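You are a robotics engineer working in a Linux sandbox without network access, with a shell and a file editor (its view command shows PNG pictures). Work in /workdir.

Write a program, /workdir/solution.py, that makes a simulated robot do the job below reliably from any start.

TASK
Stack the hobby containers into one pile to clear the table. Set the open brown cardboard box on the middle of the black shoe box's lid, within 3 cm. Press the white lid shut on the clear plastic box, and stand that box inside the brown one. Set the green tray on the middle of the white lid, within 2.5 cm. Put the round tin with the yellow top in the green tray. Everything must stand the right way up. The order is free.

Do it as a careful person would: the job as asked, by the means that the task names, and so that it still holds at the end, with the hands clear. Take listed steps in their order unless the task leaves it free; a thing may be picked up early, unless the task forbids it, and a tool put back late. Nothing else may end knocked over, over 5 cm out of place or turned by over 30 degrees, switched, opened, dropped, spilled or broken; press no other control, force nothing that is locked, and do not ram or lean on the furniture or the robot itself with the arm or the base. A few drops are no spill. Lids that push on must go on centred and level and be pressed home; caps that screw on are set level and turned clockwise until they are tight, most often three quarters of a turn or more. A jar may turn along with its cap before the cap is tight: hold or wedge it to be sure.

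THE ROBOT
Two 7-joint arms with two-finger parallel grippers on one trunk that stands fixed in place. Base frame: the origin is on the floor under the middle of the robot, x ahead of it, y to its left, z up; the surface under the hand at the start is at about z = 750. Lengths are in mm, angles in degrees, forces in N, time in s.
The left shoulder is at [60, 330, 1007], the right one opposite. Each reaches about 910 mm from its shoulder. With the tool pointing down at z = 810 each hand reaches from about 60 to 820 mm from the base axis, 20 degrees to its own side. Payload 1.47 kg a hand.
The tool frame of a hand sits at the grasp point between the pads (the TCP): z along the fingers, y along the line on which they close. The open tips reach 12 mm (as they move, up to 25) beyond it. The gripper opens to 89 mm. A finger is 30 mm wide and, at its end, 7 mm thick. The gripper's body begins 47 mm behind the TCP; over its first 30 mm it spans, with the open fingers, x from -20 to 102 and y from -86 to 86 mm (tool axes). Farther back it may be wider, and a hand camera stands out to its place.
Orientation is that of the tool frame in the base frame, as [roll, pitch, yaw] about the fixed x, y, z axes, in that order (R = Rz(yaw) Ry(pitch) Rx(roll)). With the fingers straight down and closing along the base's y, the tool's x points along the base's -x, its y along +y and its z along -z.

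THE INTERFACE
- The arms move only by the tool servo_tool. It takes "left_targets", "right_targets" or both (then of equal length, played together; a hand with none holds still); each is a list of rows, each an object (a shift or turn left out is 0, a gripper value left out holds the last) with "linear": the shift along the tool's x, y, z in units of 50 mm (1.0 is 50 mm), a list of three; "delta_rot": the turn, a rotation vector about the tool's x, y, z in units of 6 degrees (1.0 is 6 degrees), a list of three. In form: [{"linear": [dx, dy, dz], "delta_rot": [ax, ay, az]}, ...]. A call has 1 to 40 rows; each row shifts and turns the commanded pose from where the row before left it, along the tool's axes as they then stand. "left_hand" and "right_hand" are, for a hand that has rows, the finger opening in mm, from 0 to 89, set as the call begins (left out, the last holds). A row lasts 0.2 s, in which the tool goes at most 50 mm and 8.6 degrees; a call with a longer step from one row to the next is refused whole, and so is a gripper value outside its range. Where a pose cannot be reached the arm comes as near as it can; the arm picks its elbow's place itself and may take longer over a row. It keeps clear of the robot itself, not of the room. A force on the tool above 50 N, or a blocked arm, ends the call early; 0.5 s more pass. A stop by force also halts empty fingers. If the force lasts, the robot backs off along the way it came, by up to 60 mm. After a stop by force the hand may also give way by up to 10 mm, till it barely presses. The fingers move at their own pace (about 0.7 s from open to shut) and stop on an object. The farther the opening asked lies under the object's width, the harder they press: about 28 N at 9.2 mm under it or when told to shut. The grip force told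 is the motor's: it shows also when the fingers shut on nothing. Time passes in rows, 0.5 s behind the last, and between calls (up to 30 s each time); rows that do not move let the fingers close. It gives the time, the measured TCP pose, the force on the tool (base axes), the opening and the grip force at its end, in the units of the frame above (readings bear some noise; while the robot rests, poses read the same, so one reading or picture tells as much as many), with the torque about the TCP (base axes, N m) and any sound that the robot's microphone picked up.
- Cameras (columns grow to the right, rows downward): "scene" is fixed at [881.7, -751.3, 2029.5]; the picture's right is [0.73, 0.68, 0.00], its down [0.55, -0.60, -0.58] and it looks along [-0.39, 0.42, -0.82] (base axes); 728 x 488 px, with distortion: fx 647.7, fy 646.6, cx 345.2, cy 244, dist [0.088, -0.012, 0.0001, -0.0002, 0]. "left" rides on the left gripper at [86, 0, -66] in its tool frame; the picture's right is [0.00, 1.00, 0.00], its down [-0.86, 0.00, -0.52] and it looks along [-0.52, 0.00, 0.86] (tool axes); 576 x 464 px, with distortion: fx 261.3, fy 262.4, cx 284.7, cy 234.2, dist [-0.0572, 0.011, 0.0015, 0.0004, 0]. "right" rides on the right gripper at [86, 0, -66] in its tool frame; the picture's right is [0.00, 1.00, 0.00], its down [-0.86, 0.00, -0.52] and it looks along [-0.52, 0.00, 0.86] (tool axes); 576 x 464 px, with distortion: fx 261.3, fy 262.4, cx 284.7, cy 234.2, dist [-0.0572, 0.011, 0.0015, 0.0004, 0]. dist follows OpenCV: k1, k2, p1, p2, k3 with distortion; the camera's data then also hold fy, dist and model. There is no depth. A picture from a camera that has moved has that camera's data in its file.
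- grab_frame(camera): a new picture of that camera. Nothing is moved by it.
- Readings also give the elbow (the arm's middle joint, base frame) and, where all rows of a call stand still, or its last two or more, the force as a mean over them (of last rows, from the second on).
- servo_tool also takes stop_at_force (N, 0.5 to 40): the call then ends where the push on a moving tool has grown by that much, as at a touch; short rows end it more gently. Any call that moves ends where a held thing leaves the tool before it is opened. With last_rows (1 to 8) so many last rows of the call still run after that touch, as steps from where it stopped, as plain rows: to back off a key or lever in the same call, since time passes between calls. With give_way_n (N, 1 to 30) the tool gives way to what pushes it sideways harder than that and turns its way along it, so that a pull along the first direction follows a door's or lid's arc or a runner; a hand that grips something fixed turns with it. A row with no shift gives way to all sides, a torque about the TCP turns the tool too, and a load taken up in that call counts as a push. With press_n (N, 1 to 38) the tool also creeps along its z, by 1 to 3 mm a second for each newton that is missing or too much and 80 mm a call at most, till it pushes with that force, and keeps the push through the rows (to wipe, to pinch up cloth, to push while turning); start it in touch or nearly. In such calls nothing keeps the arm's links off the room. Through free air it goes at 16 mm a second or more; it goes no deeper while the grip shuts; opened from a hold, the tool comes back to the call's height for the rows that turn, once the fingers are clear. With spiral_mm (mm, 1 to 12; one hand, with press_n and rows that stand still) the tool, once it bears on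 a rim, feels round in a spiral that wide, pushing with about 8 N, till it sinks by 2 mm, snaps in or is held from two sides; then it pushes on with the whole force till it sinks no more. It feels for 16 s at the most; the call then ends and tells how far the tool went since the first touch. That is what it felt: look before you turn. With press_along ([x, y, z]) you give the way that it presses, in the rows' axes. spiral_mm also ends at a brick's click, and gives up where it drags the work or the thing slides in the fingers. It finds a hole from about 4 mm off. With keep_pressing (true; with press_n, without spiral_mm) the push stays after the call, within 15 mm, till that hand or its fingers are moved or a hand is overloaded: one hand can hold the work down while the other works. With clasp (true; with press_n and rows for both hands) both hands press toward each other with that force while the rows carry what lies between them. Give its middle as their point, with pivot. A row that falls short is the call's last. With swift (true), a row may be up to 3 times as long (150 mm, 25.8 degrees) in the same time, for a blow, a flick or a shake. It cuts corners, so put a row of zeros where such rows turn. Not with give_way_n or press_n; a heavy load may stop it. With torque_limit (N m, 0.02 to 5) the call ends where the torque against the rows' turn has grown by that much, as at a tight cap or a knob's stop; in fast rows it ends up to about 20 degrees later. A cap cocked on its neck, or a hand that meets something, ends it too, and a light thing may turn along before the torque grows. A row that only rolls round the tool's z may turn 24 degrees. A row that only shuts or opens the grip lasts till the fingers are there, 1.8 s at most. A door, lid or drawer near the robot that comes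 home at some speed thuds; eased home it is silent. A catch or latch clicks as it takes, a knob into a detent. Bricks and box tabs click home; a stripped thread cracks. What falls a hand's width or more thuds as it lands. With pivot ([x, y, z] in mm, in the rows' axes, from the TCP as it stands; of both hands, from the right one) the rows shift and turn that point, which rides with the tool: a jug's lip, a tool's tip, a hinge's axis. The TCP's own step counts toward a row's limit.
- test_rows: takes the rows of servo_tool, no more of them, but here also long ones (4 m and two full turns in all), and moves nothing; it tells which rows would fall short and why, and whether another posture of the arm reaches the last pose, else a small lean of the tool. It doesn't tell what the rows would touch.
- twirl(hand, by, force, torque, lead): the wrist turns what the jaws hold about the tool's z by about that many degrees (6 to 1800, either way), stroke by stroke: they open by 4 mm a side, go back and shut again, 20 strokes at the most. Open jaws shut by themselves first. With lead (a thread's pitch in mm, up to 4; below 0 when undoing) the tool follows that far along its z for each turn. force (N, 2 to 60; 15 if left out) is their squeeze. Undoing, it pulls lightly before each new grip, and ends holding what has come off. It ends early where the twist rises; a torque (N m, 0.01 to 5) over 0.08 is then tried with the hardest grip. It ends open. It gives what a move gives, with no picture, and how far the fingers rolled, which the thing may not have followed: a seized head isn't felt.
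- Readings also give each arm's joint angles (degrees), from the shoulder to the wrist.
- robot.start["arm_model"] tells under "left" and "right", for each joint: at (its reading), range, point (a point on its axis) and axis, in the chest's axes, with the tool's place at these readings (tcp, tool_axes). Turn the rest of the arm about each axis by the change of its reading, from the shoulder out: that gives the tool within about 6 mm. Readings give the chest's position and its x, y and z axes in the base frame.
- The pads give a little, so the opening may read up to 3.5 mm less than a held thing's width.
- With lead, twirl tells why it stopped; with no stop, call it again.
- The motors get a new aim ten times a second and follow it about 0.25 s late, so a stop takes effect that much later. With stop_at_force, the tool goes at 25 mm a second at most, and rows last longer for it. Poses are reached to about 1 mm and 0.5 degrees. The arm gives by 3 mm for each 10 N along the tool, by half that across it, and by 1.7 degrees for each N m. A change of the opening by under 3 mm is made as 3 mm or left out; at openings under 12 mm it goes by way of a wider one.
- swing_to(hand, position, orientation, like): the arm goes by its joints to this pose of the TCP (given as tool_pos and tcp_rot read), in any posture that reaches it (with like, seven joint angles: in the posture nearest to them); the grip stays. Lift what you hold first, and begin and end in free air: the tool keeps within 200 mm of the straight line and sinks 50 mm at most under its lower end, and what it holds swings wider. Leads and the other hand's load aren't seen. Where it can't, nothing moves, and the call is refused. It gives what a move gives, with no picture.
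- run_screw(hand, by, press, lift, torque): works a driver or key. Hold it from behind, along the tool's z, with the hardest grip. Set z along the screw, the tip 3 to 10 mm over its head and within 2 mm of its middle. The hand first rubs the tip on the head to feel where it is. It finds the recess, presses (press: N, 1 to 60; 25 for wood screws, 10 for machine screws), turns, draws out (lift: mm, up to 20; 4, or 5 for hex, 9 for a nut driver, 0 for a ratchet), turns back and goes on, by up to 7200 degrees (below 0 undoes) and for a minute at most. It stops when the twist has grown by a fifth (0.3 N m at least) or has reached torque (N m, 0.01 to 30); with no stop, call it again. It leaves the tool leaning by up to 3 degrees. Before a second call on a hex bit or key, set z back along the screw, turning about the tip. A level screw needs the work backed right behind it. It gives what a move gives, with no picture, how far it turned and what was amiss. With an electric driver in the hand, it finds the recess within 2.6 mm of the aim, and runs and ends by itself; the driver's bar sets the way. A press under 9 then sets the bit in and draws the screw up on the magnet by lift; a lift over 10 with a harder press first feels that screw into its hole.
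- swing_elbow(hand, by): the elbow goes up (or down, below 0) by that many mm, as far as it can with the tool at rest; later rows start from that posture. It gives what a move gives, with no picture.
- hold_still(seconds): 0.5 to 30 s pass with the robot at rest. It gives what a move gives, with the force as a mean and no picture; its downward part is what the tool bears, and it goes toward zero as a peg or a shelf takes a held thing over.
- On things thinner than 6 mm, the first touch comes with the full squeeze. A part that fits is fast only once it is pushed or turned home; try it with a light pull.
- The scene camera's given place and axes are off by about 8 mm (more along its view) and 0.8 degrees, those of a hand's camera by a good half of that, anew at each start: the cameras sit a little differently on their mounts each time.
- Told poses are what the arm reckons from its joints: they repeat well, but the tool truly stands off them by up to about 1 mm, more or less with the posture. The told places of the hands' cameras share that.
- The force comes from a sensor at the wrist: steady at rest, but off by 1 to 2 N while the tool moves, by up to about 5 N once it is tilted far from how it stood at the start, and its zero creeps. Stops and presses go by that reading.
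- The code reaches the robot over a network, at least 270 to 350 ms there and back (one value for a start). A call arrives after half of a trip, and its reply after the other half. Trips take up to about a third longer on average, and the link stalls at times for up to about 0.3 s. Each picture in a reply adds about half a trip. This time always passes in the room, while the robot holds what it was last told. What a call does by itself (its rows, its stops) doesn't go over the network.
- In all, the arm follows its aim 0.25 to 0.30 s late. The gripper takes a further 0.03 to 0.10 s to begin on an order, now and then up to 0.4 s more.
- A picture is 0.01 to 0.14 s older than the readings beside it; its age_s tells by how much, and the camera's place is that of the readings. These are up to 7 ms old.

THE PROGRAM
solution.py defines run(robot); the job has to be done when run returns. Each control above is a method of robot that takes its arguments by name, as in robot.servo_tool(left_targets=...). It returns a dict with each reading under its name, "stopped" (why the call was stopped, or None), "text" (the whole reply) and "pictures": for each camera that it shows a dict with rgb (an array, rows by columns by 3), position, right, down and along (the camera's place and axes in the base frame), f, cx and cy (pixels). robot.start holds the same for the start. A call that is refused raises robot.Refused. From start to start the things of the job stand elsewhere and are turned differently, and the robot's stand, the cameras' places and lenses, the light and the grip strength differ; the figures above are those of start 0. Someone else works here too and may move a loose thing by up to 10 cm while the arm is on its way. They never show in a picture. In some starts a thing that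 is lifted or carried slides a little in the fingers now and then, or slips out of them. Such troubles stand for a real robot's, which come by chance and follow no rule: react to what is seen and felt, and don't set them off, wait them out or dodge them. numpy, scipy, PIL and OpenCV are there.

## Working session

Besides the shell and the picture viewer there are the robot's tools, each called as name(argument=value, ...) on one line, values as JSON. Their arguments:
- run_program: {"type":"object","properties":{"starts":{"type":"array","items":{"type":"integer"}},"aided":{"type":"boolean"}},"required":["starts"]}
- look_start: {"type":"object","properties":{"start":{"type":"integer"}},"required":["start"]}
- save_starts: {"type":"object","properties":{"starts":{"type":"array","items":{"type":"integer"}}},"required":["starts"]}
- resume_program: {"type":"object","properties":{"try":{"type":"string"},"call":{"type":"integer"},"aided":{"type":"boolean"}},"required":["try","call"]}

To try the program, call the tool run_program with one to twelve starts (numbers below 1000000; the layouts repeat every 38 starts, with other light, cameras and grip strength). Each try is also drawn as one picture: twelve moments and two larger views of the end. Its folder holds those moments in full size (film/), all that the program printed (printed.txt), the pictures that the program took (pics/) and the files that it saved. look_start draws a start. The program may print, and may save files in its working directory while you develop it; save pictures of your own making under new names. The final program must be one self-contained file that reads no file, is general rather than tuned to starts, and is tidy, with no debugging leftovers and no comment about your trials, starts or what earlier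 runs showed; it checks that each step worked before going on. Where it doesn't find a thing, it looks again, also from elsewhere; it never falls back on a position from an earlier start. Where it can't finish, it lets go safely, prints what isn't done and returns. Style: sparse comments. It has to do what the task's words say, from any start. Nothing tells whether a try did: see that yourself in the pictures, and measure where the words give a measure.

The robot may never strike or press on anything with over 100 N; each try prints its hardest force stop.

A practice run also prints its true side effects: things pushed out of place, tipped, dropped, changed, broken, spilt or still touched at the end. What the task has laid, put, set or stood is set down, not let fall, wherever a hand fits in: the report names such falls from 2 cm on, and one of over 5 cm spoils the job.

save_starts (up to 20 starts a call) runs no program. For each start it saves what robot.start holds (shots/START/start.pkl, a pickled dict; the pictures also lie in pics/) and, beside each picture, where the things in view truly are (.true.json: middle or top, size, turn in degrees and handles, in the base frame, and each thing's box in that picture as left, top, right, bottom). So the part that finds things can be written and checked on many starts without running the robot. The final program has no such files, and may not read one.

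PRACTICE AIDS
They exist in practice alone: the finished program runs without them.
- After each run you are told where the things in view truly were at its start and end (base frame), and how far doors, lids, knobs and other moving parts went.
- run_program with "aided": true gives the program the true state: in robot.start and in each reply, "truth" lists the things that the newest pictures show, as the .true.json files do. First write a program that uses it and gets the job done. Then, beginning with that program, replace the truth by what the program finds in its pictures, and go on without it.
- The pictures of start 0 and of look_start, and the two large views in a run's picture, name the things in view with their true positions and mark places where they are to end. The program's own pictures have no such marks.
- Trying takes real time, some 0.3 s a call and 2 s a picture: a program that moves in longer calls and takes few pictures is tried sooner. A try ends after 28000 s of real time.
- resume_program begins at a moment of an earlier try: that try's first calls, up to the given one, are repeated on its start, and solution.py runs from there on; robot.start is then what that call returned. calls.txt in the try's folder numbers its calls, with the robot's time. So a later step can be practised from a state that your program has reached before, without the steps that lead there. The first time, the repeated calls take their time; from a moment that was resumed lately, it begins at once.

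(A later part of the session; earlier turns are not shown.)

run_program(starts=[212,213,214,215,216,217,218,219,220,221,222,223], aided=true)

```text
start 212: the program ran to its end; ended at 311 s after 158 calls; force stops 0; side effects: none; picture: runs/072_start212/film.png
truly, at the start (base frame, mm): kit box middle [417.0, 432.0, 768.0], turned -73.0 degrees; box lid middle [440.0, 0.0, 852.0], turned 0.0 degrees; lidded parts box middle [428.0, -557.0, 780.0], turned 111.0 degrees; kit box top [417.0, 432.0, 751.0], turned -73.0 degrees; parts tray middle [738.0, -208.0, 758.0], turned 0.0 degrees; lid middle [510.0, -230.0, 763.0], turned -90.0 degrees; tin of beeswax middle [610.0, 200.0, 762.0], turned -90.0 degrees; parts tray top [738.0, -208.0, 751.0], turned 0.0 degrees; shoe box middle [440.0, 0.0, 808.0], turned 0.0 degrees; side panel middle [735.0, 90.0, 807.0], turned 18.0 degrees; plywood sheet middle [725.0, -385.0, 751.0], turned -8.0 degrees; front bumper middle [643.0, -23.0, 751.0], turned -12.0 degrees; rear bumper middle [667.0, 10.0, 751.0], turned -49.0 degrees; hub disc middle [686.0, 33.0, 751.0], turned -25.0 degrees; windscreen frame middle [735.0, 118.0, 789.0], turned 108.0 degrees; hub disc middle [766.0, -355.0, 751.0], turned -8.0 degrees
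truly, at the end (base frame, mm): kit box middle [440.0, 0.0, 888.0], turned -90.0 degrees; box lid middle [440.0, 0.0, 852.0], turned 0.0 degrees; lidded parts box middle [439.0, 5.0, 902.0], turned 180.0 degrees; parts tray middle [438.0, 6.0, 948.0], turned 0.0 degrees; lid middle [439.0, 5.0, 931.0], turned 0.0 degrees; tin of beeswax middle [439.0, 3.0, 954.0], turned -149.0 degrees; parts tray top [438.0, 6.0, 941.0], turned 0.0 degrees
The pile is complete.

start 213: the program ran to its end; ended at 318 s after 159 calls; force stops 0; side effects: none; picture: runs/072_start213/film.png
truly, at the start (base frame, mm): kit box middle [365.0, 489.0, 768.0], turned 147.0 degrees; box lid middle [390.0, 50.0, 852.0], turned 0.0 degrees; lidded parts box middle [337.0, -384.0, 780.0], turned 30.0 degrees; kit box top [365.0, 489.0, 751.0], turned 147.0 degrees; parts tray middle [720.0, -213.0, 758.0], turned 0.0 degrees; lid middle [460.0, -180.0, 763.0], turned -90.0 degrees; tin of beeswax middle [485.0, 240.0, 762.0], turned -50.0 degrees; parts tray top [720.0, -213.0, 751.0], turned 0.0 degrees; shoe box middle [390.0, 50.0, 808.0], turned 0.0 degrees; side panel middle [685.0, 140.0, 807.0], turned 18.0 degrees; front bumper middle [593.0, 27.0, 751.0], turned -12.0 degrees; rear bumper middle [617.0, 60.0, 751.0], turned -49.0 degrees; hub disc middle [636.0, 83.0, 751.0], turned -25.0 degrees; windscreen frame middle [685.0, 168.0, 789.0], turned 108.0 degrees; steering wheel middle [688.0, 154.0, 771.0], turned 108.0 degrees; dashboard middle [666.0, 91.0, 751.0], turned -109.0 degrees
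truly, at the end (base frame, mm): kit box middle [392.0, 51.0, 888.0], turned 90.0 degrees; box lid middle [390.0, 50.0, 852.0], turned 0.0 degrees; lidded parts box middle [388.0, 61.0, 902.0], turned 0.0 degrees; kit box top [392.0, 51.0, 871.0], turned 90.0 degrees; parts tray middle [388.0, 62.0, 948.0], turned 0.0 degrees; lid middle [388.0, 61.0, 931.0], turned 1.0 degrees; tin of beeswax middle [388.0, 60.0, 954.0], turned 176.0 degrees; parts tray top [388.0, 62.0, 941.0], turned 0.0 degrees; display base middle [605.0, -555.0, 756.0], turned -90.0 degrees
The pile is complete.

start 214: the program ran to its end; ended at 1435 s after 628 calls; force stops 0; side effects: food box/cap is still touched; picture: runs/072_start214/film.png
truly, at the start (base frame, mm): kit box middle [409.0, 497.0, 768.0], turned 2.0 degrees; box lid middle [390.0, 50.0, 852.0], turned 0.0 degrees; lidded parts box middle [324.0, -454.0, 780.0], turned -94.0 degrees; kit box top [409.0, 497.0, 751.0], turned 2.0 degrees; parts tray middle [470.0, -348.0, 758.0], turned 0.0 degrees; lid middle [460.0, -180.0, 763.0], turned -90.0 degrees; tin of beeswax middle [495.0, 273.0, 762.0], turned -158.0 degrees; parts tray top [470.0, -348.0, 751.0], turned 0.0 degrees; shoe box middle [390.0, 50.0, 808.0], turned 0.0 degrees; plywood sheet middle [675.0, -335.0, 751.0], turned -8.0 degrees; display base middle [605.0, -555.0, 756.0], turned -90.0 degrees; hub disc middle [716.0, -305.0, 751.0], turned -8.0 degrees; front bumper middle [593.0, 27.0, 751.0], turned -12.0 degrees; side panel middle [685.0, 140.0, 807.0], turned 18.0 degrees; rear bumper middle [617.0, 60.0, 751.0], turned -49.0 degrees; hub disc middle [636.0, 83.0, 751.0], turned -25.0 degrees
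truly, at the end (base frame, mm): kit box middle [390.0, 51.0, 888.0], turned -90.0 degrees; box lid middle [390.0, 50.0, 852.0], turned 0.0 degrees; lidded parts box middle [389.0, 51.0, 902.0], turned -179.0 degrees; kit box top [390.0, 51.0, 871.0], turned -90.0 degrees; parts tray middle [470.0, -348.0, 758.0], turned 0.0 degrees; lid middle [155.0, 234.0, 754.0], turned 13.0 degrees; tin of beeswax middle [495.0, 273.0, 762.0], turned -158.0 degrees; parts tray top [470.0, -348.0, 751.0], turned 0.0 degrees; display base middle [605.0, -555.0, 756.0], turned -90.0 degrees
Trying again: the white lid slipped out.
Trying again: the white lid slipped out.
Trying again: the white lid is not between the fingers.
Trying again: the white lid is not between the fingers.
Trying again: the white lid is not between the fingers.
Trying again: the white lid slipped out.
Trying again: the white lid is not between the fingers.
Trying again: the white lid is not between the fingers.
Trying again: the white lid slipped out.
Trying again: the white lid is not between the fingers.
Trying again: the white lid is not between the fingers.
Trying again: the white lid is not between the fingers.
Trying again: the white lid is not between the fingers.
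Trying again: the white lid lies out of reach.
Trying again: the white lid is not between the fingers.
Trying again: the white lid is not between the fingers.
Stopped: the white lid cannot be gripped. Not done: press the white lid shut; set the green tray on the lid; put the tin in the tray.

start 215: the program ran to its end; ended at 340 s after 168 calls; force stops 0; side effects: none; picture: runs/072_start215/film.png
truly, at the start (base frame, mm): kit box middle [451.0, 410.0, 768.0], turned 50.0 degrees; box lid middle [490.0, 100.0, 852.0], turned 0.0 degrees; lidded parts box middle [549.0, -547.0, 780.0], turned 176.0 degrees; kit box top [451.0, 410.0, 751.0], turned 50.0 degrees; parts tray middle [735.0, -94.0, 758.0], turned 0.0 degrees; lid middle [560.0, -130.0, 763.0], turned -90.0 degrees; tin of beeswax middle [660.0, 300.0, 762.0], turned -90.0 degrees; parts tray top [735.0, -94.0, 751.0], turned 0.0 degrees; shoe box middle [490.0, 100.0, 808.0], turned 0.0 degrees; front bumper middle [693.0, 77.0, 751.0], turned -12.0 degrees; rear bumper middle [717.0, 110.0, 751.0], turned -49.0 degrees; hub disc middle [736.0, 133.0, 751.0], turned -25.0 degrees; side panel middle [785.0, 190.0, 807.0], turned 18.0 degrees; hub disc middle [744.0, 72.0, 751.0], turned -132.0 degrees; axle bar middle [733.0, 30.0, 751.0], turned -80.0 degrees; dashboard middle [766.0, 141.0, 751.0], turned -109.0 degrees
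truly, at the end (base frame, mm): kit box middle [489.0, 102.0, 887.0], turned 0.0 degrees; box lid middle [490.0, 100.0, 851.0], turned 0.0 degrees; lidded parts box middle [497.0, 110.0, 902.0], turned -179.0 degrees; parts tray middle [497.0, 111.0, 947.0], turned 2.0 degrees; lid middle [497.0, 110.0, 931.0], turned 1.0 degrees; tin of beeswax middle [497.0, 108.0, 953.0], turned 169.0 degrees; parts tray top [497.0, 111.0, 940.0], turned 2.0 degrees
truly, parts that move: kitchen scale tare button slides from 0 (shut) to 2 (open) mm: -0 at the start, -0 to -0 on the way, -0 at the end
The pile is complete.

start 216: the program ran to its end; ended at 877 s after 387 calls; force stops 0; side effects: none; picture: runs/072_start216/film.png
truly, at the start (base frame, mm): kit box middle [393.0, 557.0, 768.0], turned 21.0 degrees; box lid middle [440.0, 50.0, 852.0], turned 0.0 degrees; lidded parts box middle [422.0, -467.0, 780.0], turned 166.0 degrees; kit box top [393.0, 557.0, 751.0], turned 21.0 degrees; parts tray middle [849.0, -201.0, 758.0], turned 0.0 degrees; lid middle [510.0, -180.0, 763.0], turned -90.0 degrees; tin of beeswax middle [642.0, 264.0, 762.0], turned -4.0 degrees; parts tray top [849.0, -201.0, 751.0], turned 0.0 degrees; shoe box middle [440.0, 50.0, 808.0], turned 0.0 degrees
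truly, at the end (base frame, mm): kit box middle [441.0, 59.0, 888.0], turned -89.0 degrees; box lid middle [440.0, 50.0, 852.0], turned 0.0 degrees; lidded parts box middle [431.0, 57.0, 902.0], turned 5.0 degrees; parts tray middle [430.0, 57.0, 947.0], turned 6.0 degrees; lid middle [431.0, 57.0, 931.0], turned 5.0 degrees; tin of beeswax middle [428.0, 58.0, 953.0], turned -119.0 degrees; parts tray top [430.0, 57.0, 941.0], turned 6.0 degrees
Trying again: the clear box slipped out.
Trying again: the clear box slipped out.
Trying again: the white lid slipped out.
Trying again: the white lid has been moved.
Trying again: the white lid has been moved.
Trying again: the white lid has been moved.
Trying again: the white lid has been moved.
Trying again: the white lid has been moved.
Trying again: the white lid has been moved.
Trying again: the white lid has been moved.
The pile is complete.

start 217: the program ran to its end; ended at 399 s after 194 calls; force stops 0; side effects: none; picture: runs/072_start217/film.png
truly, at the start (base frame, mm): kit box middle [406.0, 270.0, 768.0], turned 59.0 degrees; box lid middle [440.0, 0.0, 852.0], turned 0.0 degrees; lidded parts box middle [375.0, -299.0, 780.0], turned -92.0 degrees; kit box top [406.0, 270.0, 751.0], turned 59.0 degrees; parts tray middle [784.0, -249.0, 758.0], turned 0.0 degrees; lid middle [510.0, -230.0, 763.0], turned -90.0 degrees; tin of beeswax middle [610.0, 200.0, 762.0], turned -90.0 degrees; parts tray top [784.0, -249.0, 751.0], turned 0.0 degrees; shoe box middle [440.0, 0.0, 808.0], turned 0.0 degrees; front bumper middle [643.0, -23.0, 751.0], turned -12.0 degrees; rear bumper middle [667.0, 10.0, 751.0], turned -49.0 degrees; side panel middle [735.0, 90.0, 807.0], turned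 18.0 degrees; hub disc middle [686.0, 33.0, 751.0], turned -25.0 degrees; hub disc middle [694.0, -28.0, 751.0], turned -132.0 degrees; axle bar middle [683.0, -70.0, 751.0], turned -80.0 degrees; dashboard middle [716.0, 41.0, 751.0], turned -109.0 degrees
truly, at the end (base frame, mm): kit box middle [443.0, 2.0, 887.0], turned 90.0 degrees; box lid middle [440.0, 0.0, 851.0], turned 0.0 degrees; lidded parts box middle [443.0, 12.0, 902.0], turned 179.0 degrees; parts tray middle [442.0, 12.0, 947.0], turned -1.0 degrees; lid middle [443.0, 12.0, 931.0], turned -1.0 degrees; tin of beeswax middle [443.0, 12.0, 953.0], turned -153.0 degrees; parts tray top [442.0, 12.0, 940.0], turned -1.0 degrees
Trying again: the white lid slipped out.
The pile is complete.

start 218: the program ran to its end; ended at 339 s after 171 calls; force stops 0; side effects: none; picture: runs/072_start218/film.png
truly, at the start (base frame, mm): kit box middle [355.0, 393.0, 768.0], turned 9.0 degrees; box lid middle [440.0, 50.0, 852.0], turned 0.0 degrees; lidded parts box middle [529.0, -408.0, 780.0], turned -83.0 degrees; kit box top [355.0, 393.0, 751.0], turned 9.0 degrees; parts tray middle [720.0, -171.0, 758.0], turned 0.0 degrees; lid middle [510.0, -180.0, 763.0], turned -90.0 degrees; tin of beeswax middle [561.0, 255.0, 762.0], turned -165.0 degrees; parts tray top [720.0, -171.0, 751.0], turned 0.0 degrees; shoe box middle [440.0, 50.0, 808.0], turned 0.0 degrees; front bumper middle [643.0, 27.0, 751.0], turned -12.0 degrees; rear bumper middle [667.0, 60.0, 751.0], turned -49.0 degrees; side panel middle [735.0, 140.0, 807.0], turned 18.0 degrees; hub disc middle [686.0, 83.0, 751.0], turned -25.0 degrees; hub disc middle [694.0, 22.0, 751.0], turned -132.0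 degrees; axle bar middle [683.0, -20.0, 751.0], turned -80.0 degrees; windscreen frame middle [735.0, 168.0, 789.0], turned 108.0 degrees
truly, at the end (base frame, mm): kit box middle [440.0, 54.0, 888.0], turned -90.0 degrees; box lid middle [440.0, 50.0, 852.0], turned 0.0 degrees; lidded parts box middle [449.0, 52.0, 902.0], turned 1.0 degrees; kit box top [440.0, 54.0, 871.0], turned -90.0 degrees; parts tray middle [450.0, 52.0, 948.0], turned 1.0 degrees; lid middle [449.0, 52.0, 931.0], turned 1.0 degrees; tin of beeswax middle [449.0, 50.0, 954.0], turned 121.0 degrees; parts tray top [450.0, 52.0, 941.0], turned 1.0 degrees
Trying again: the brown box has been moved.
The pile is complete.

start 219: the program ran to its end; ended at 329 s after 158 calls; force stops 0; side effects: none; picture: runs/072_start219/film.png
truly, at the start (base frame, mm): kit box middle [341.0, 439.0, 768.0], turned 19.0 degrees; box lid middle [390.0, 50.0, 852.0], turned 0.0 degrees; lidded parts box middle [450.0, -560.0, 780.0], turned 69.0 degrees; kit box top [341.0, 439.0, 751.0], turned 19.0 degrees; parts tray middle [771.0, -151.0, 758.0], turned 0.0 degrees; lid middle [460.0, -180.0, 763.0], turned -90.0 degrees; tin of beeswax middle [463.0, 223.0, 762.0], turned 139.0 degrees; parts tray top [771.0, -151.0, 751.0], turned 0.0 degrees; shoe box middle [390.0, 50.0, 808.0], turned 0.0 degrees; plywood sheet middle [675.0, -335.0, 751.0], turned -8.0 degrees; hub disc middle [716.0, -305.0, 751.0], turned -8.0 degrees; display base middle [605.0, -555.0, 756.0], turned -90.0 degrees; spoked wheel middle [654.0, -82.0, 751.0], turned 6.0 degrees; spoked wheel middle [703.0, -82.0, 751.0], turned 10.0 degrees; front bumper middle [593.0, 27.0, 751.0],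 turned -12.0 degrees; pliers middle [843.0, -363.0, 758.0], turned -78.0 degrees
truly, at the end (base frame, mm): kit box middle [392.0, 52.0, 888.0], turned -90.0 degrees; box lid middle [390.0, 50.0, 852.0], turned 0.0 degrees; lidded parts box middle [401.0, 51.0, 902.0], turned -179.0 degrees; kit box top [392.0, 52.0, 871.0], turned -90.0 degrees; parts tray middle [401.0, 50.0, 948.0], turned 1.0 degrees; lid middle [401.0, 51.0, 931.0], turned 1.0 degrees; tin of beeswax middle [401.0, 48.0, 954.0], turned -10.0 degrees; parts tray top [401.0, 50.0, 941.0], turned 1.0 degrees; display base middle [605.0, -555.0, 756.0], turned -90.0 degrees
The pile is complete.

start 220: the program ran to its end; ended at 335 s after 164 calls; force stops 0; side effects: none; picture: runs/072_start220/film.png
truly, at the start (base frame, mm): kit box middle [417.0, 462.0, 768.0], turned 141.0 degrees; box lid middle [440.0, 100.0, 852.0], turned 0.0 degrees; lidded parts box middle [487.0, -408.0, 780.0], turned 37.0 degrees; kit box top [417.0, 462.0, 751.0], turned 141.0 degrees; parts tray middle [790.0, -119.0, 758.0], turned 0.0 degrees; lid middle [510.0, -130.0, 763.0], turned -90.0 degrees; tin of beeswax middle [656.0, 318.0, 762.0], turned -93.0 degrees; parts tray top [790.0, -119.0, 751.0], turned 0.0 degrees; shoe box middle [440.0, 100.0, 808.0], turned 0.0 degrees; plywood sheet middle [725.0, -285.0, 751.0], turned -8.0 degrees; front bumper middle [643.0, 77.0, 751.0], turned -12.0 degrees
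truly, at the end (base frame, mm): kit box middle [441.0, 100.0, 888.0], turned 90.0 degrees; box lid middle [440.0, 100.0, 852.0], turned 0.0 degrees; lidded parts box middle [439.0, 108.0, 902.0], turned -1.0 degrees; parts tray middle [439.0, 108.0, 948.0], turned -1.0 degrees; lid middle [439.0, 108.0, 931.0], turned -1.0 degrees; tin of beeswax middle [439.0, 106.0, 954.0], turned 134.0 degrees; parts tray top [439.0, 108.0, 941.0], turned -1.0 degrees
The pile is complete.

start 221: the program ran to its end; ended at 344 s after 166 calls; force stops 0; side effects: none; picture: runs/072_start221/film.png
truly, at the start (base frame, mm): kit box middle [393.0, 401.0, 768.0], turned 155.0 degrees; box lid middle [440.0, 50.0, 852.0], turned 0.0 degrees; lidded parts box middle [358.0, -163.0, 780.0], turned -170.0 degrees; kit box top [393.0, 401.0, 751.0], turned 155.0 degrees; parts tray middle [789.0, -213.0, 758.0], turned 0.0 degrees; lid middle [510.0, -180.0, 763.0], turned -90.0 degrees; tin of beeswax middle [610.0, 250.0, 762.0], turned -90.0 degrees; parts tray top [789.0, -213.0, 751.0], turned 0.0 degrees; shoe box middle [440.0, 50.0, 808.0], turned 0.0 degrees
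truly, at the end (base frame, mm): kit box middle [440.0, 51.0, 887.0], turned 90.0 degrees; box lid middle [440.0, 50.0, 851.0], turned 0.0 degrees; lidded parts box middle [448.0, 58.0, 902.0], turned -180.0 degrees; parts tray middle [447.0, 57.0, 947.0], turned 0.0 degrees; lid middle [448.0, 58.0, 931.0], turned 0.0 degrees; tin of beeswax middle [447.0, 55.0, 953.0], turned 165.0 degrees; parts tray top [447.0, 57.0, 940.0], turned 0.0 degrees
The pile is complete.

start 222: the program ran to its end; ended at 337 s after 158 calls; force stops 0; side effects: none; picture: runs/072_start222/film.png
truly, at the start (base frame, mm): kit box middle [421.0, 509.0, 768.0], turned -167.0 degrees; box lid middle [440.0, 50.0, 852.0], turned 0.0 degrees; lidded parts box middle [411.0, -457.0, 780.0], turned 106.0 degrees; kit box top [421.0, 509.0, 751.0], turned -167.0 degrees; parts tray middle [637.0, -206.0, 758.0], turned 0.0 degrees; lid middle [510.0, -180.0, 763.0], turned -90.0 degrees; tin of beeswax middle [610.0, 250.0, 762.0], turned -90.0 degrees; parts tray top [637.0, -206.0, 751.0], turned 0.0 degrees; shoe box middle [440.0, 50.0, 808.0], turned 0.0 degrees; front bumper middle [643.0, 27.0, 751.0], turned -12.0 degrees; side panel middle [735.0, 140.0, 807.0], turned 18.0 degrees; rear bumper middle [667.0, 60.0, 751.0], turned -49.0 degrees; hub disc middle [686.0, 83.0, 751.0], turned -25.0 degrees; windscreen frame middle [735.0, 168.0, 789.0], turned 108.0 degrees; steering wheel middle [738.0, 154.0, 771.0], turned 108.0 degrees; side panel middle [730.0, 156.0, 757.0], turned 18.0 degrees
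truly, at the end (base frame, mm): kit box middle [441.0, 56.0, 887.0], turned 91.0 degrees; box lid middle [440.0, 50.0, 851.0], turned 0.0 degrees; lidded parts box middle [439.0, 65.0, 901.0], turned -179.0 degrees; parts tray middle [439.0, 65.0, 947.0], turned 1.0 degrees; lid middle [439.0, 65.0, 930.0], turned 1.0 degrees; tin of beeswax middle [438.0, 64.0, 953.0], turned 166.0 degrees; parts tray top [439.0, 65.0, 940.0], turned 1.0 degrees
The pile is complete.

start 223: the program ran to its end; ended at 329 s after 161 calls; force stops 0; side effects: none; picture: runs/072_start223/film.png
truly, at the start (base frame, mm): kit box middle [402.0, 234.0, 768.0], turned 178.0 degrees; box lid middle [390.0, 0.0, 852.0], turned 0.0 degrees; lidded parts box middle [337.0, -623.0, 780.0], turned 4.0 degrees; kit box top [402.0, 234.0, 751.0], turned 178.0 degrees; parts tray middle [720.0, -250.0, 758.0], turned 0.0 degrees; lid middle [460.0, -230.0, 763.0], turned -90.0 degrees; tin of beeswax middle [560.0, 200.0, 762.0], turned -90.0 degrees; parts tray top [720.0, -250.0, 751.0], turned 0.0 degrees; shoe box middle [390.0, 0.0, 808.0], turned 0.0 degrees; plywood sheet middle [675.0, -385.0, 751.0], turned -8.0 degrees; hub disc middle [716.0, -355.0, 751.0], turned -8.0 degrees; front bumper middle [593.0, -23.0, 751.0], turned -12.0 degrees; display base middle [605.0, -605.0, 756.0], turned -90.0 degrees; rear bumper middle [617.0, 10.0, 751.0], turned -49.0 degrees; spoked wheel middle [654.0, -132.0, 751.0], turned 6.0 degrees; side panel middle [685.0, 90.0, 807.0], turned 18.0 degrees
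truly, at the end (base frame, mm): kit box middle [391.0, 0.0, 888.0], turned 180.0 degrees; box lid middle [391.0, 0.0, 852.0], turned 0.0 degrees; lidded parts box middle [397.0, -1.0, 902.0], turned 0.0 degrees; parts tray middle [398.0, 0.0, 948.0], turned 0.0 degrees; lid middle [397.0, -1.0, 931.0], turned 0.0 degrees; tin of beeswax middle [398.0, -2.0, 954.0], turned -151.0 degrees; parts tray top [398.0, 0.0, 941.0], turned 0.0 degrees
The pile is complete.
```

```bash
cd /workdir && cat dev/lg.sh; grep -vE "^ *[0-9.]+ (MOVE|LOOK)" runs/072_start214/log.txt | awk '$1>165' | cut -c1-210 | head -120
```

```text
#!/bin/bash
# dev/lg.sh run_start t0 t1 [s]   (s: hide servo lines)
awk -v a=$2 -v b=$3 '$1+0>=a && $1+0<=b' /workdir/runs/$1/log.txt | { if [ -n "$4" ]; then grep -vE "^ *[0-9.]+     [lr] "; else cat; fi; } | sed -E "s/\(.*hand\): the force on the tool changed.*/TOUCH/; s/'(left|right)_hand'/h/; s/stop_at_force/saf/" | tr -s ' ' | cut -c1-170
 167.5     r 9  [464.2, -176.3, 941.4] [-179.7, 0.1, 21.1] F [0.0, 0.3, -0.1] w 29.9  
 167.5 SEE 31 inspect white lid 1.00 [459.7, -179.4, 754.3] y89.9 t3.2 ERR [-0.1, -0.3, -0.2] -0.1 (true t3)
 167.5 PLAN white lid right [0.0, -42.5, 38.0] head -90.1 tilt 0.0
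 172.6     r 19 {'right_hand': 26.0} [418.7, -190.3, 959.6] [179.5, 3.0, -90.2] F [0.1, 0.1, -0.1] w 26.0  
 172.6 SEE 32 confirm white lid 1.00 [459.9, -179.0, 754.3] y-90.1 t3.7 ERR [-0.5, -0.1, -0.3] -0.1 (true t3)
 175.1     r 6  [417.1, -182.6, 812.4] [-180.0, 3.5, -90.1] F [0.2, 0.2, 0.0] w 26.0  
 175.1 SEE 33 confirm white lid 0.98 [460.1, -179.1, 754.4] y-90.1 t3.8 ERR [-0.3, 0.1, -0.2] -0.1 (true t3)
 176.8     r 2  [418.3, -182.2, 812.8] [-180.0, 3.5, -90.2] F [0.1, 0.2, -0.2] w 26.0  
 178.3     r 3 {'stop_at_force': 3} [417.4, -183.0, 801.2] [179.9, 4.0, -90.2] F [0.3, 0.3, 0.1] w 26.0  
 180.4     r 9 {'stop_at_force': 2} [418.0, -181.4, 793.1] [179.9, 4.0, -90.2] F [0.0, 0.2, 0.7] w 26.0 row 6 (right hand): the force on the tool changed by as much as  
 182.6     r 4 {'press_n': 3, 'right_hand': 0.0} [417.7, -181.5, 792.9] [180.0, 4.1, -90.2] F [-0.49, 0.07, 3.13] w 12.0  
 182.6 TRACK 34 take white lid 0.94 [460.6, -179.0, 755.2] y-90.1 t3.9 ERR [-0.5, 0.5, -0.3] -0.1 (true t4)
 184.7     r 4  [417.0, -181.4, 803.8] [179.9, 4.0, -90.2] F [0.1, 0.4, -0.4] w 12.0  
 186.2     r 10  [416.5, -181.6, 878.3] [-179.7, 4.0, -90.2] F [-0.1, 0.0, -0.1] w 0.0 row 4 (right hand): the held thing left the tool; the commanded  
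 186.2 SAY Trying again: the white lid slipped out.
 187.8     r 3 {'right_hand': 20.0} [416.6, -181.6, 878.5] [-179.8, 4.0, -90.2] F [0.12, 0.14, -0.07] w 20.0  
 190.1     r 7  [416.4, -187.2, 953.5] [-179.7, 4.0, -90.2] F [0.3, 0.0, 0.0] w 20.0  
 190.1 LETGO
 192.7     r 8  [499.0, -282.1, 1169.8] [179.9, 0.0, -69.1] F [0.2, 0.3, 0.2] w 20.0  
 196.4     r 12  [562.4, -139.8, 1169.6] [-180.0, 0.1, 20.6] F [0.0, 0.2, -0.1] w 20.0  
 200.1     r 12  [421.0, -76.1, 1169.7] [179.6, 0.1, 110.6] F [0.1, -0.2, 0.1] w 20.0  
 200.1 SEARCH 35 white lid 0.98 [464.8, -178.9, 756.4] y86.5 t5.0 ERR [0.6, -1.6, 1.9] -0.5 (true t3)
 205.7     r 6  [461.1, -177.7, 1009.6] [179.9, -0.4, 130.4] F [-0.1, 0.1, -0.2] w 20.0  
 210.1     r 15  [467.2, -178.8, 1009.7] [180.0, 0.1, 20.7] F [0.2, -0.1, -0.3] w 20.0  
 214.4     r 15  [464.3, -181.7, 1009.8] [-180.0, -0.2, -89.8] F [0.3, 0.2, -0.2] w 20.0  
 214.4 SEARCH 38 white lid 1.00 [465.4, -179.5, 770.2] y-93.6 t176.1 ERR [-0.0, -0.6, -1.3] -0.6 (true t3)
 214.4 FOLLOW 39 sightings clear box 0.68 [384.7, 58.0, 871.5] y-0.0 t0.0 ERR [4.3, -6.0, -0.0] -0.0 (true t0)
 214.4 SURVEY white lid misses 0 [465.9, -178.1, 754.8] y-93.3 t3.4 ERR [-0.4, -0.2, 0.3] -0.3 (true t3)
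 222.5     r 19  [385.1, 58.1, 1091.7] [179.8, -0.2, 50.0] F [0.3, 0.2, -0.3] w 20.0  
 222.5 FOLLOW 41 inspect clear box 1.00 [389.6, 51.9, 871.5] y0.1 t0.0 ERR [-0.6, 0.1, -0.0] 0.1 (true t0)
 225.8     r 10  [468.4, -177.2, 939.2] [-179.9, 0.2, 20.7] F [0.2, 0.1, 0.0] w 20.0  
 225.8 SEE 42 inspect white lid 1.00 [465.8, -178.1, 754.6] y-93.3 t3.3 ERR [-0.4, -0.2, 0.1] -0.3 (true t3)
 225.8 PLAN white lid right [0.0, 42.5, 38.0] head 86.7 tilt 0.0
 230.2     r 15 {'right_hand': 26.0} [508.9, -192.8, 958.9] [-179.6, -3.2, 86.5] F [0.0, 0.0, -0.1] w 26.0  
 230.2 SEE 43 confirm white lid 1.00 [465.8, -178.0, 754.6] y-93.3 t3.3 ERR [-0.5, -0.2, 0.1] -0.3 (true t3)
 232.7     r 6  [507.5, -183.5, 812.1] [-179.8, -3.3, 87.0] F [0.2, -0.1, -0.2] w 26.0  
 232.7 SEE 44 confirm white lid 0.97 [465.8, -177.8, 754.7] y-93.2 t2.9 ERR [-0.8, -0.2, 0.2] -0.2 (true t3)
 234.4     r 2  [509.5, -183.4, 812.7] [-179.6, -2.6, 86.4] F [0.2, 0.2, 0.0] w 26.0  
 235.8     r 3 {'stop_at_force': 3} [507.4, -183.0, 801.1] [-179.8, -3.3, 86.8] F [0.3, 0.1, -0.2] w 26.0  
 237.8     r 8 {'stop_at_force': 2} [509.1, -181.6, 793.1] [-179.8, -3.3, 86.9] F [0.2, 0.1, 0.1] w 26.0 row 6 (right hand): the force on the tool changed by as much as  
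 240.3     r 4 {'press_n': 3, 'right_hand': 0.0} [508.7, -182.0, 793.0] [-179.8, -2.9, 86.9] F [-0.47, -0.25, 3.28] w 12.0  
 240.3 TRACK 45 take white lid 0.94 [465.4, -178.4, 755.4] y-93.1 t3.1 ERR [-1.1, -0.5, -0.1] -0.1 (true t4)
 242.4     r 4  [508.6, -181.9, 803.6] [180.0, -2.9, 86.9] F [0.3, 0.0, -0.6] w 12.0  
 245.2     r 10  [508.8, -182.4, 1025.5] [-179.5, -3.2, 86.8] F [0.2, 0.1, -0.5] w 12.0  
 248.4     r 12  [394.5, 89.5, 1023.2] [179.3, 0.2, 0.3] F [0.3, -0.2, -0.3] w 0.0 row 12 (right hand): the held thing left the tool; the commanded 
 248.4 SAY Trying again: the white lid slipped out.
 250.2     r 3 {'right_hand': 20.0} [394.5, 89.5, 1023.1] [179.2, 0.2, 0.3] F [0.19, -0.05, -0.37] w 20.0  
 252.5     r 7  [394.4, 90.6, 1097.8] [179.2, 0.2, 0.3] F [0.2, 0.0, -0.2] w 20.0  
 252.5 LETGO
 256.2     r 14  [340.6, -450.8, 1099.5] [-179.9, -0.2, -0.2] F [0.2, -0.2, -0.3] w 20.0  
 260.3     l 16  [336.6, 36.9, 1170.2] [-179.7, 0.0, -120.6] F [-0.6, -0.6, 0.2] w 29.9  
 264.0     l 12  [489.2, 76.8, 1169.1] [179.9, 0.4, -30.7] F [-0.1, -0.6, 0.4] w 29.9  
 267.6     l 12  [448.9, 227.1, 1169.3] [-180.0, 0.0, 59.4] F [-0.2, -0.5, 0.3] w 29.9  
 267.6 SEARCH 46 white lid 0.79 [264.5, 300.8, 776.9] y25.4 t174.8 ERR [2.1, 4.3, 10.4] 0.4 (true t180)
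 273.1     l 8  [318.3, 296.3, 1010.4] [179.9, 0.0, 101.5] F [0.0, -0.5, 0.5] w 29.9  
 277.4     l 15  [317.7, 292.8, 1010.1] [179.8, 0.1, -7.9] F [-0.1, -0.6, 0.5] w 29.9  
 281.6     l 15  [316.7, 288.8, 1010.7] [180.0, 0.1, -118.5] F [-0.1, -0.8, 0.3] w 29.9  
 281.6 SEARCH 49 white lid 0.91 [264.7, 302.3, 758.1] y-154.9 t10.0 ERR [1.6, 0.9, 8.4] 0.1 (true t180)
 281.6 FOLLOW 50 sightings clear box 0.71 [389.6, 50.7, 871.5] y0.7 t0.0 ERR [-0.6, 1.3, -0.0] 0.7 (true t0)
 281.6 SURVEY white lid misses 0 [264.5, 303.1, 756.6] y-155.0 t6.5 ERR [1.3, 0.6, 7.0] -0.0 (true t180)
 289.0     l 17  [339.5, 449.8, 1100.9] [-179.9, -0.4, 0.2] F [-0.2, -0.7, 0.2] w 29.9  
 292.6     r 13  [387.5, 51.5, 1091.8] [-179.8, 0.3, 49.2] F [0.2, 0.1, -0.3] w 20.0  
 292.6 FOLLOW 52 inspect clear box 1.00 [389.5, 52.1, 871.5] y0.2 t0.0 ERR [-0.5, -0.1, -0.0] 0.2 (true t0)
 296.5     r 13  [340.5, -450.8, 1100.1] [180.0, -0.5, 0.2] F [0.2, 0.0, -0.5] w 20.0  
 298.7     l 7  [316.3, 296.5, 940.1] [179.9, 0.5, -7.4] F [-0.2, -0.6, 0.3] w 29.9  
 298.7 SEE 53 inspect white lid 0.97 [264.2, 304.3, 752.4] y-154.7 t2.9 ERR [0.8, -0.0, 2.9] 0.3 (true t180)
 298.7 PLAN white lid right [0.0, -42.5, 38.0] head 25.3 tilt 0.0
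 301.4     l 7  [339.0, 451.2, 1100.7] [179.8, -0.3, 0.3] F [0.0, -0.7, 0.4] w 29.9  
 306.3     r 20 {'right_hand': 26.0} [281.7, 276.5, 958.8] [177.4, 1.3, 25.3] F [0.1, 0.2, -0.4] w 26.0  
 306.3 SEE 54 confirm white lid 0.99 [264.4, 304.7, 752.2] y25.2 t1.2 ERR [0.5, -0.1, 2.7] 0.2 (true t180)
 308.8     r 6  [283.6, 267.8, 810.8] [179.5, 0.9, 25.2] F [0.4, 0.2, -0.3] w 26.0  
 308.8 SEE 55 confirm white lid 0.98 [264.6, 305.4, 751.6] y25.3 t0.8 ERR [0.1, -0.6, 2.1] 0.3 (true t180)
 310.5     r 2  [282.6, 267.5, 811.5] [179.5, 0.9, 25.2] F [0.2, 0.0, 0.0] w 26.0  
 312.1     r 4 {'stop_at_force': 3} [282.9, 267.9, 799.2] [179.5, 0.4, 25.2] F [0.3, 0.0, -0.2] w 26.0  
 314.7     r 9 {'stop_at_force': 2} [283.1, 267.7, 782.5] [179.0, 0.4, 25.7] F [0.1, 0.2, -0.2] w 26.0  
 316.6     r 3 {'right_hand': 0.0} [283.1, 267.8, 782.7] [179.0, 0.4, 25.7] F [0.12, 0.1, -0.18] w 2.9  
 316.6 SAY Trying again: the white lid is not between the fingers.
 318.2     r 3 {'right_hand': 20.0} [283.2, 267.8, 782.7] [179.0, 0.4, 25.7] F [0.15, 0.12, -0.14] w 20.0  
 320.2     r 6  [283.0, 268.4, 857.7] [179.0, 0.3, 25.7] F [0.0, 0.2, -0.2] w 20.0  
 320.2 LETGO
 325.5     r 22  [338.0, -450.6, 1099.9] [-180.0, 0.0, 0.1] F [0.1, 0.5, -0.5] w 20.0  
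 328.9     l 13  [272.9, 180.2, 1169.2] [180.0, 0.3, -97.0] F [0.2, -0.4, 0.3] w 29.9  
 332.6     l 12  [374.0, 292.4, 1169.5] [179.7, 0.1, -6.8] F [0.2, -0.5, 0.3] w 29.9  
 336.3     l 12  [301.8, 423.4, 1170.4] [-180.0, -0.2, 83.2] F [0.2, -0.6, 0.3] w 29.9  
 336.3 SEARCH 56 white lid 0.95 [260.6, 307.4, 759.8] y-154.6 t1.9 ERR [1.8, 0.6, 10.3] -0.6 (true t180)
 341.6     l 7  [319.0, 305.7, 1010.3] [-179.9, 0.2, 103.7] F [0.2, -0.5, 0.1] w 29.9  
 345.9     l 15  [318.6, 301.6, 1009.9] [-179.8, -0.1, -6.5] F [0.4, -0.4, 0.1] w 29.9  
 350.2     l 15  [318.1, 296.8, 1009.9] [-180.0, -0.1, -116.1] F [0.4, -0.2, 0.2] w 29.9  
 350.2 SEARCH 59 white lid 0.90 [261.6, 308.2, 757.7] y26.2 t1.7 ERR [0.5, 0.5, 8.2] 0.2 (true t180)
 350.2 FOLLOW 60 sightings clear box 0.00 NONE
 350.2 SURVEY white lid misses 1 [262.1, 308.5, 754.0] y25.6 t1.7 ERR [0.1, 0.2, 4.5] -0.4 (true t180)
 358.1     l 16  [339.6, 450.7, 1100.2] [179.9, 0.1, -0.3] F [0.4, -0.4, 0.3] w 29.9  
 361.6     r 13  [391.4, 53.4, 1092.8] [180.0, -0.1, 49.2] F [0.1, -0.2, -0.3] w 20.0  
 361.6 FOLLOW 62 inspect clear box 0.99 [389.6, 52.1, 871.5] y0.2 t0.0 ERR [-0.6, -0.1, -0.0] 0.2 (true t0)
 365.6     r 13  [338.1, -450.9, 1101.1] [-179.9, 0.0, -0.3] F [0.1, 0.1, -0.4] w 20.0  
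 368.1     l 8  [319.1, 303.1, 937.0] [-179.8, 0.2, -5.8] F [0.4, -0.2, 0.0] w 29.9  
 368.1 SEE 63 inspect white lid 0.97 [261.1, 309.5, 749.8] y25.6 t1.7 ERR [0.5, -0.7, 0.3] -0.4 (true t180)
 368.1 PLAN white lid right [0.0, -42.5, 38.0] head -154.4 tilt 0.0
 371.1     l 8  [339.3, 450.7, 1100.9] [-179.8, -0.1, 0.1] F [0.0, -0.4, 0.3] w 29.9  
 377.5     r 28 {'right_hand': 26.0} [283.1, 267.6, 950.8] [178.8, -1.1, -154.4] F [0.1, 0.1, -0.8] w 26.0  
 378.7     r 2 {'stop_at_force': 12} [284.4, 268.4, 953.9] [178.8, -1.0, -154.4] F [0.2, 0.3, -0.3] w 26.0  
 378.7 SEE 64 confirm white lid 0.97 [261.5, 310.0, 751.5] y25.5 t1.0 ERR [0.1, -1.0, 2.0] -0.5 (true t180)
 381.2     r 6  [279.8, 271.2, 809.1] [179.2, 0.6, -154.4] F [0.1, 0.2, -0.2] w 26.0  
 381.2 SEE 65 confirm white lid 0.97 [261.8, 310.1, 751.9] y25.5 t0.2 ERR [-0.2, -1.1, 2.4] -0.5 (true t180)
 382.9     r 2  [279.8, 271.3, 809.5] [179.6, 0.6, -154.5] F [0.3, 0.4, -0.1] w 26.0  
 384.4     r 3 {'stop_at_force': 3} [280.0, 272.6, 798.2] [-179.9, 0.1, -154.5] F [0.2, 0.4, -0.3] w 26.0  
 386.8     r 8 {'stop_at_force': 2} [279.4, 271.0, 783.3] [-179.9, 0.1, -154.5] F [0.1, 0.1, 0.1] w 26.0  
 388.6     r 3 {'right_hand': 0.0} [279.3, 271.0, 783.3] [-179.9, 0.1, -154.4] F [0.11, 0.13, -0.12] w 2.9  
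 388.6 SAY Trying again: the white lid is not between the fingers.
 390.3     r 3 {'right_hand': 20.0} [279.4, 271.0, 783.3] [-179.9, 0.1, -154.4] F [0.11, 0.12, -0.14] w 20.0  
 392.3     r 6  [279.8, 271.0, 858.5] [-179.9, 0.1, -154.4] F [0.2, 0.2, -0.4] w 20.0  
 392.3 LETGO
 399.2     r 30  [339.3, -450.9, 1098.7] [180.0, -0.2, 0.1] F [-0.1, 0.0, -0.3] w 20.0  
 402.6     l 13  [275.5, 183.1, 1170.0] [-180.0, 0.0, -95.5] F [0.0, -0.5, -0.2] w 29.9  
 406.3     l 12  [371.3, 299.7, 1169.9] [179.6, 0.0, -5.6] F [0.1, -0.6, 0.3] w 29.9  
 410.0     l 12  [298.9, 431.2, 1171.1] [179.6, -0.2, 84.4] F [0.3, -0.6, 0.3] w 29.9  
 410.0 SEARCH 66 white lid 0.92 [258.8, 312.8, 775.1] y26.0 t177.3 ERR [1.7, 1.0, 8.6] -0.0 (true t180)
 415.4     l 7  [318.7, 311.3, 1009.4] [-179.9, -0.3, 105.0] F [0.2, -0.7, 0.6] w 29.9  
 419.7     l 15  [319.6, 306.7, 1009.3] [179.8, 0.2, -5.2] F [0.1, -0.4, 0.2] w 29.9  
 423.9     l 15  [318.3, 303.0, 1009.6] [180.0, -0.1, -114.9] F [0.3, -0.5, 0.3] w 29.9  
```

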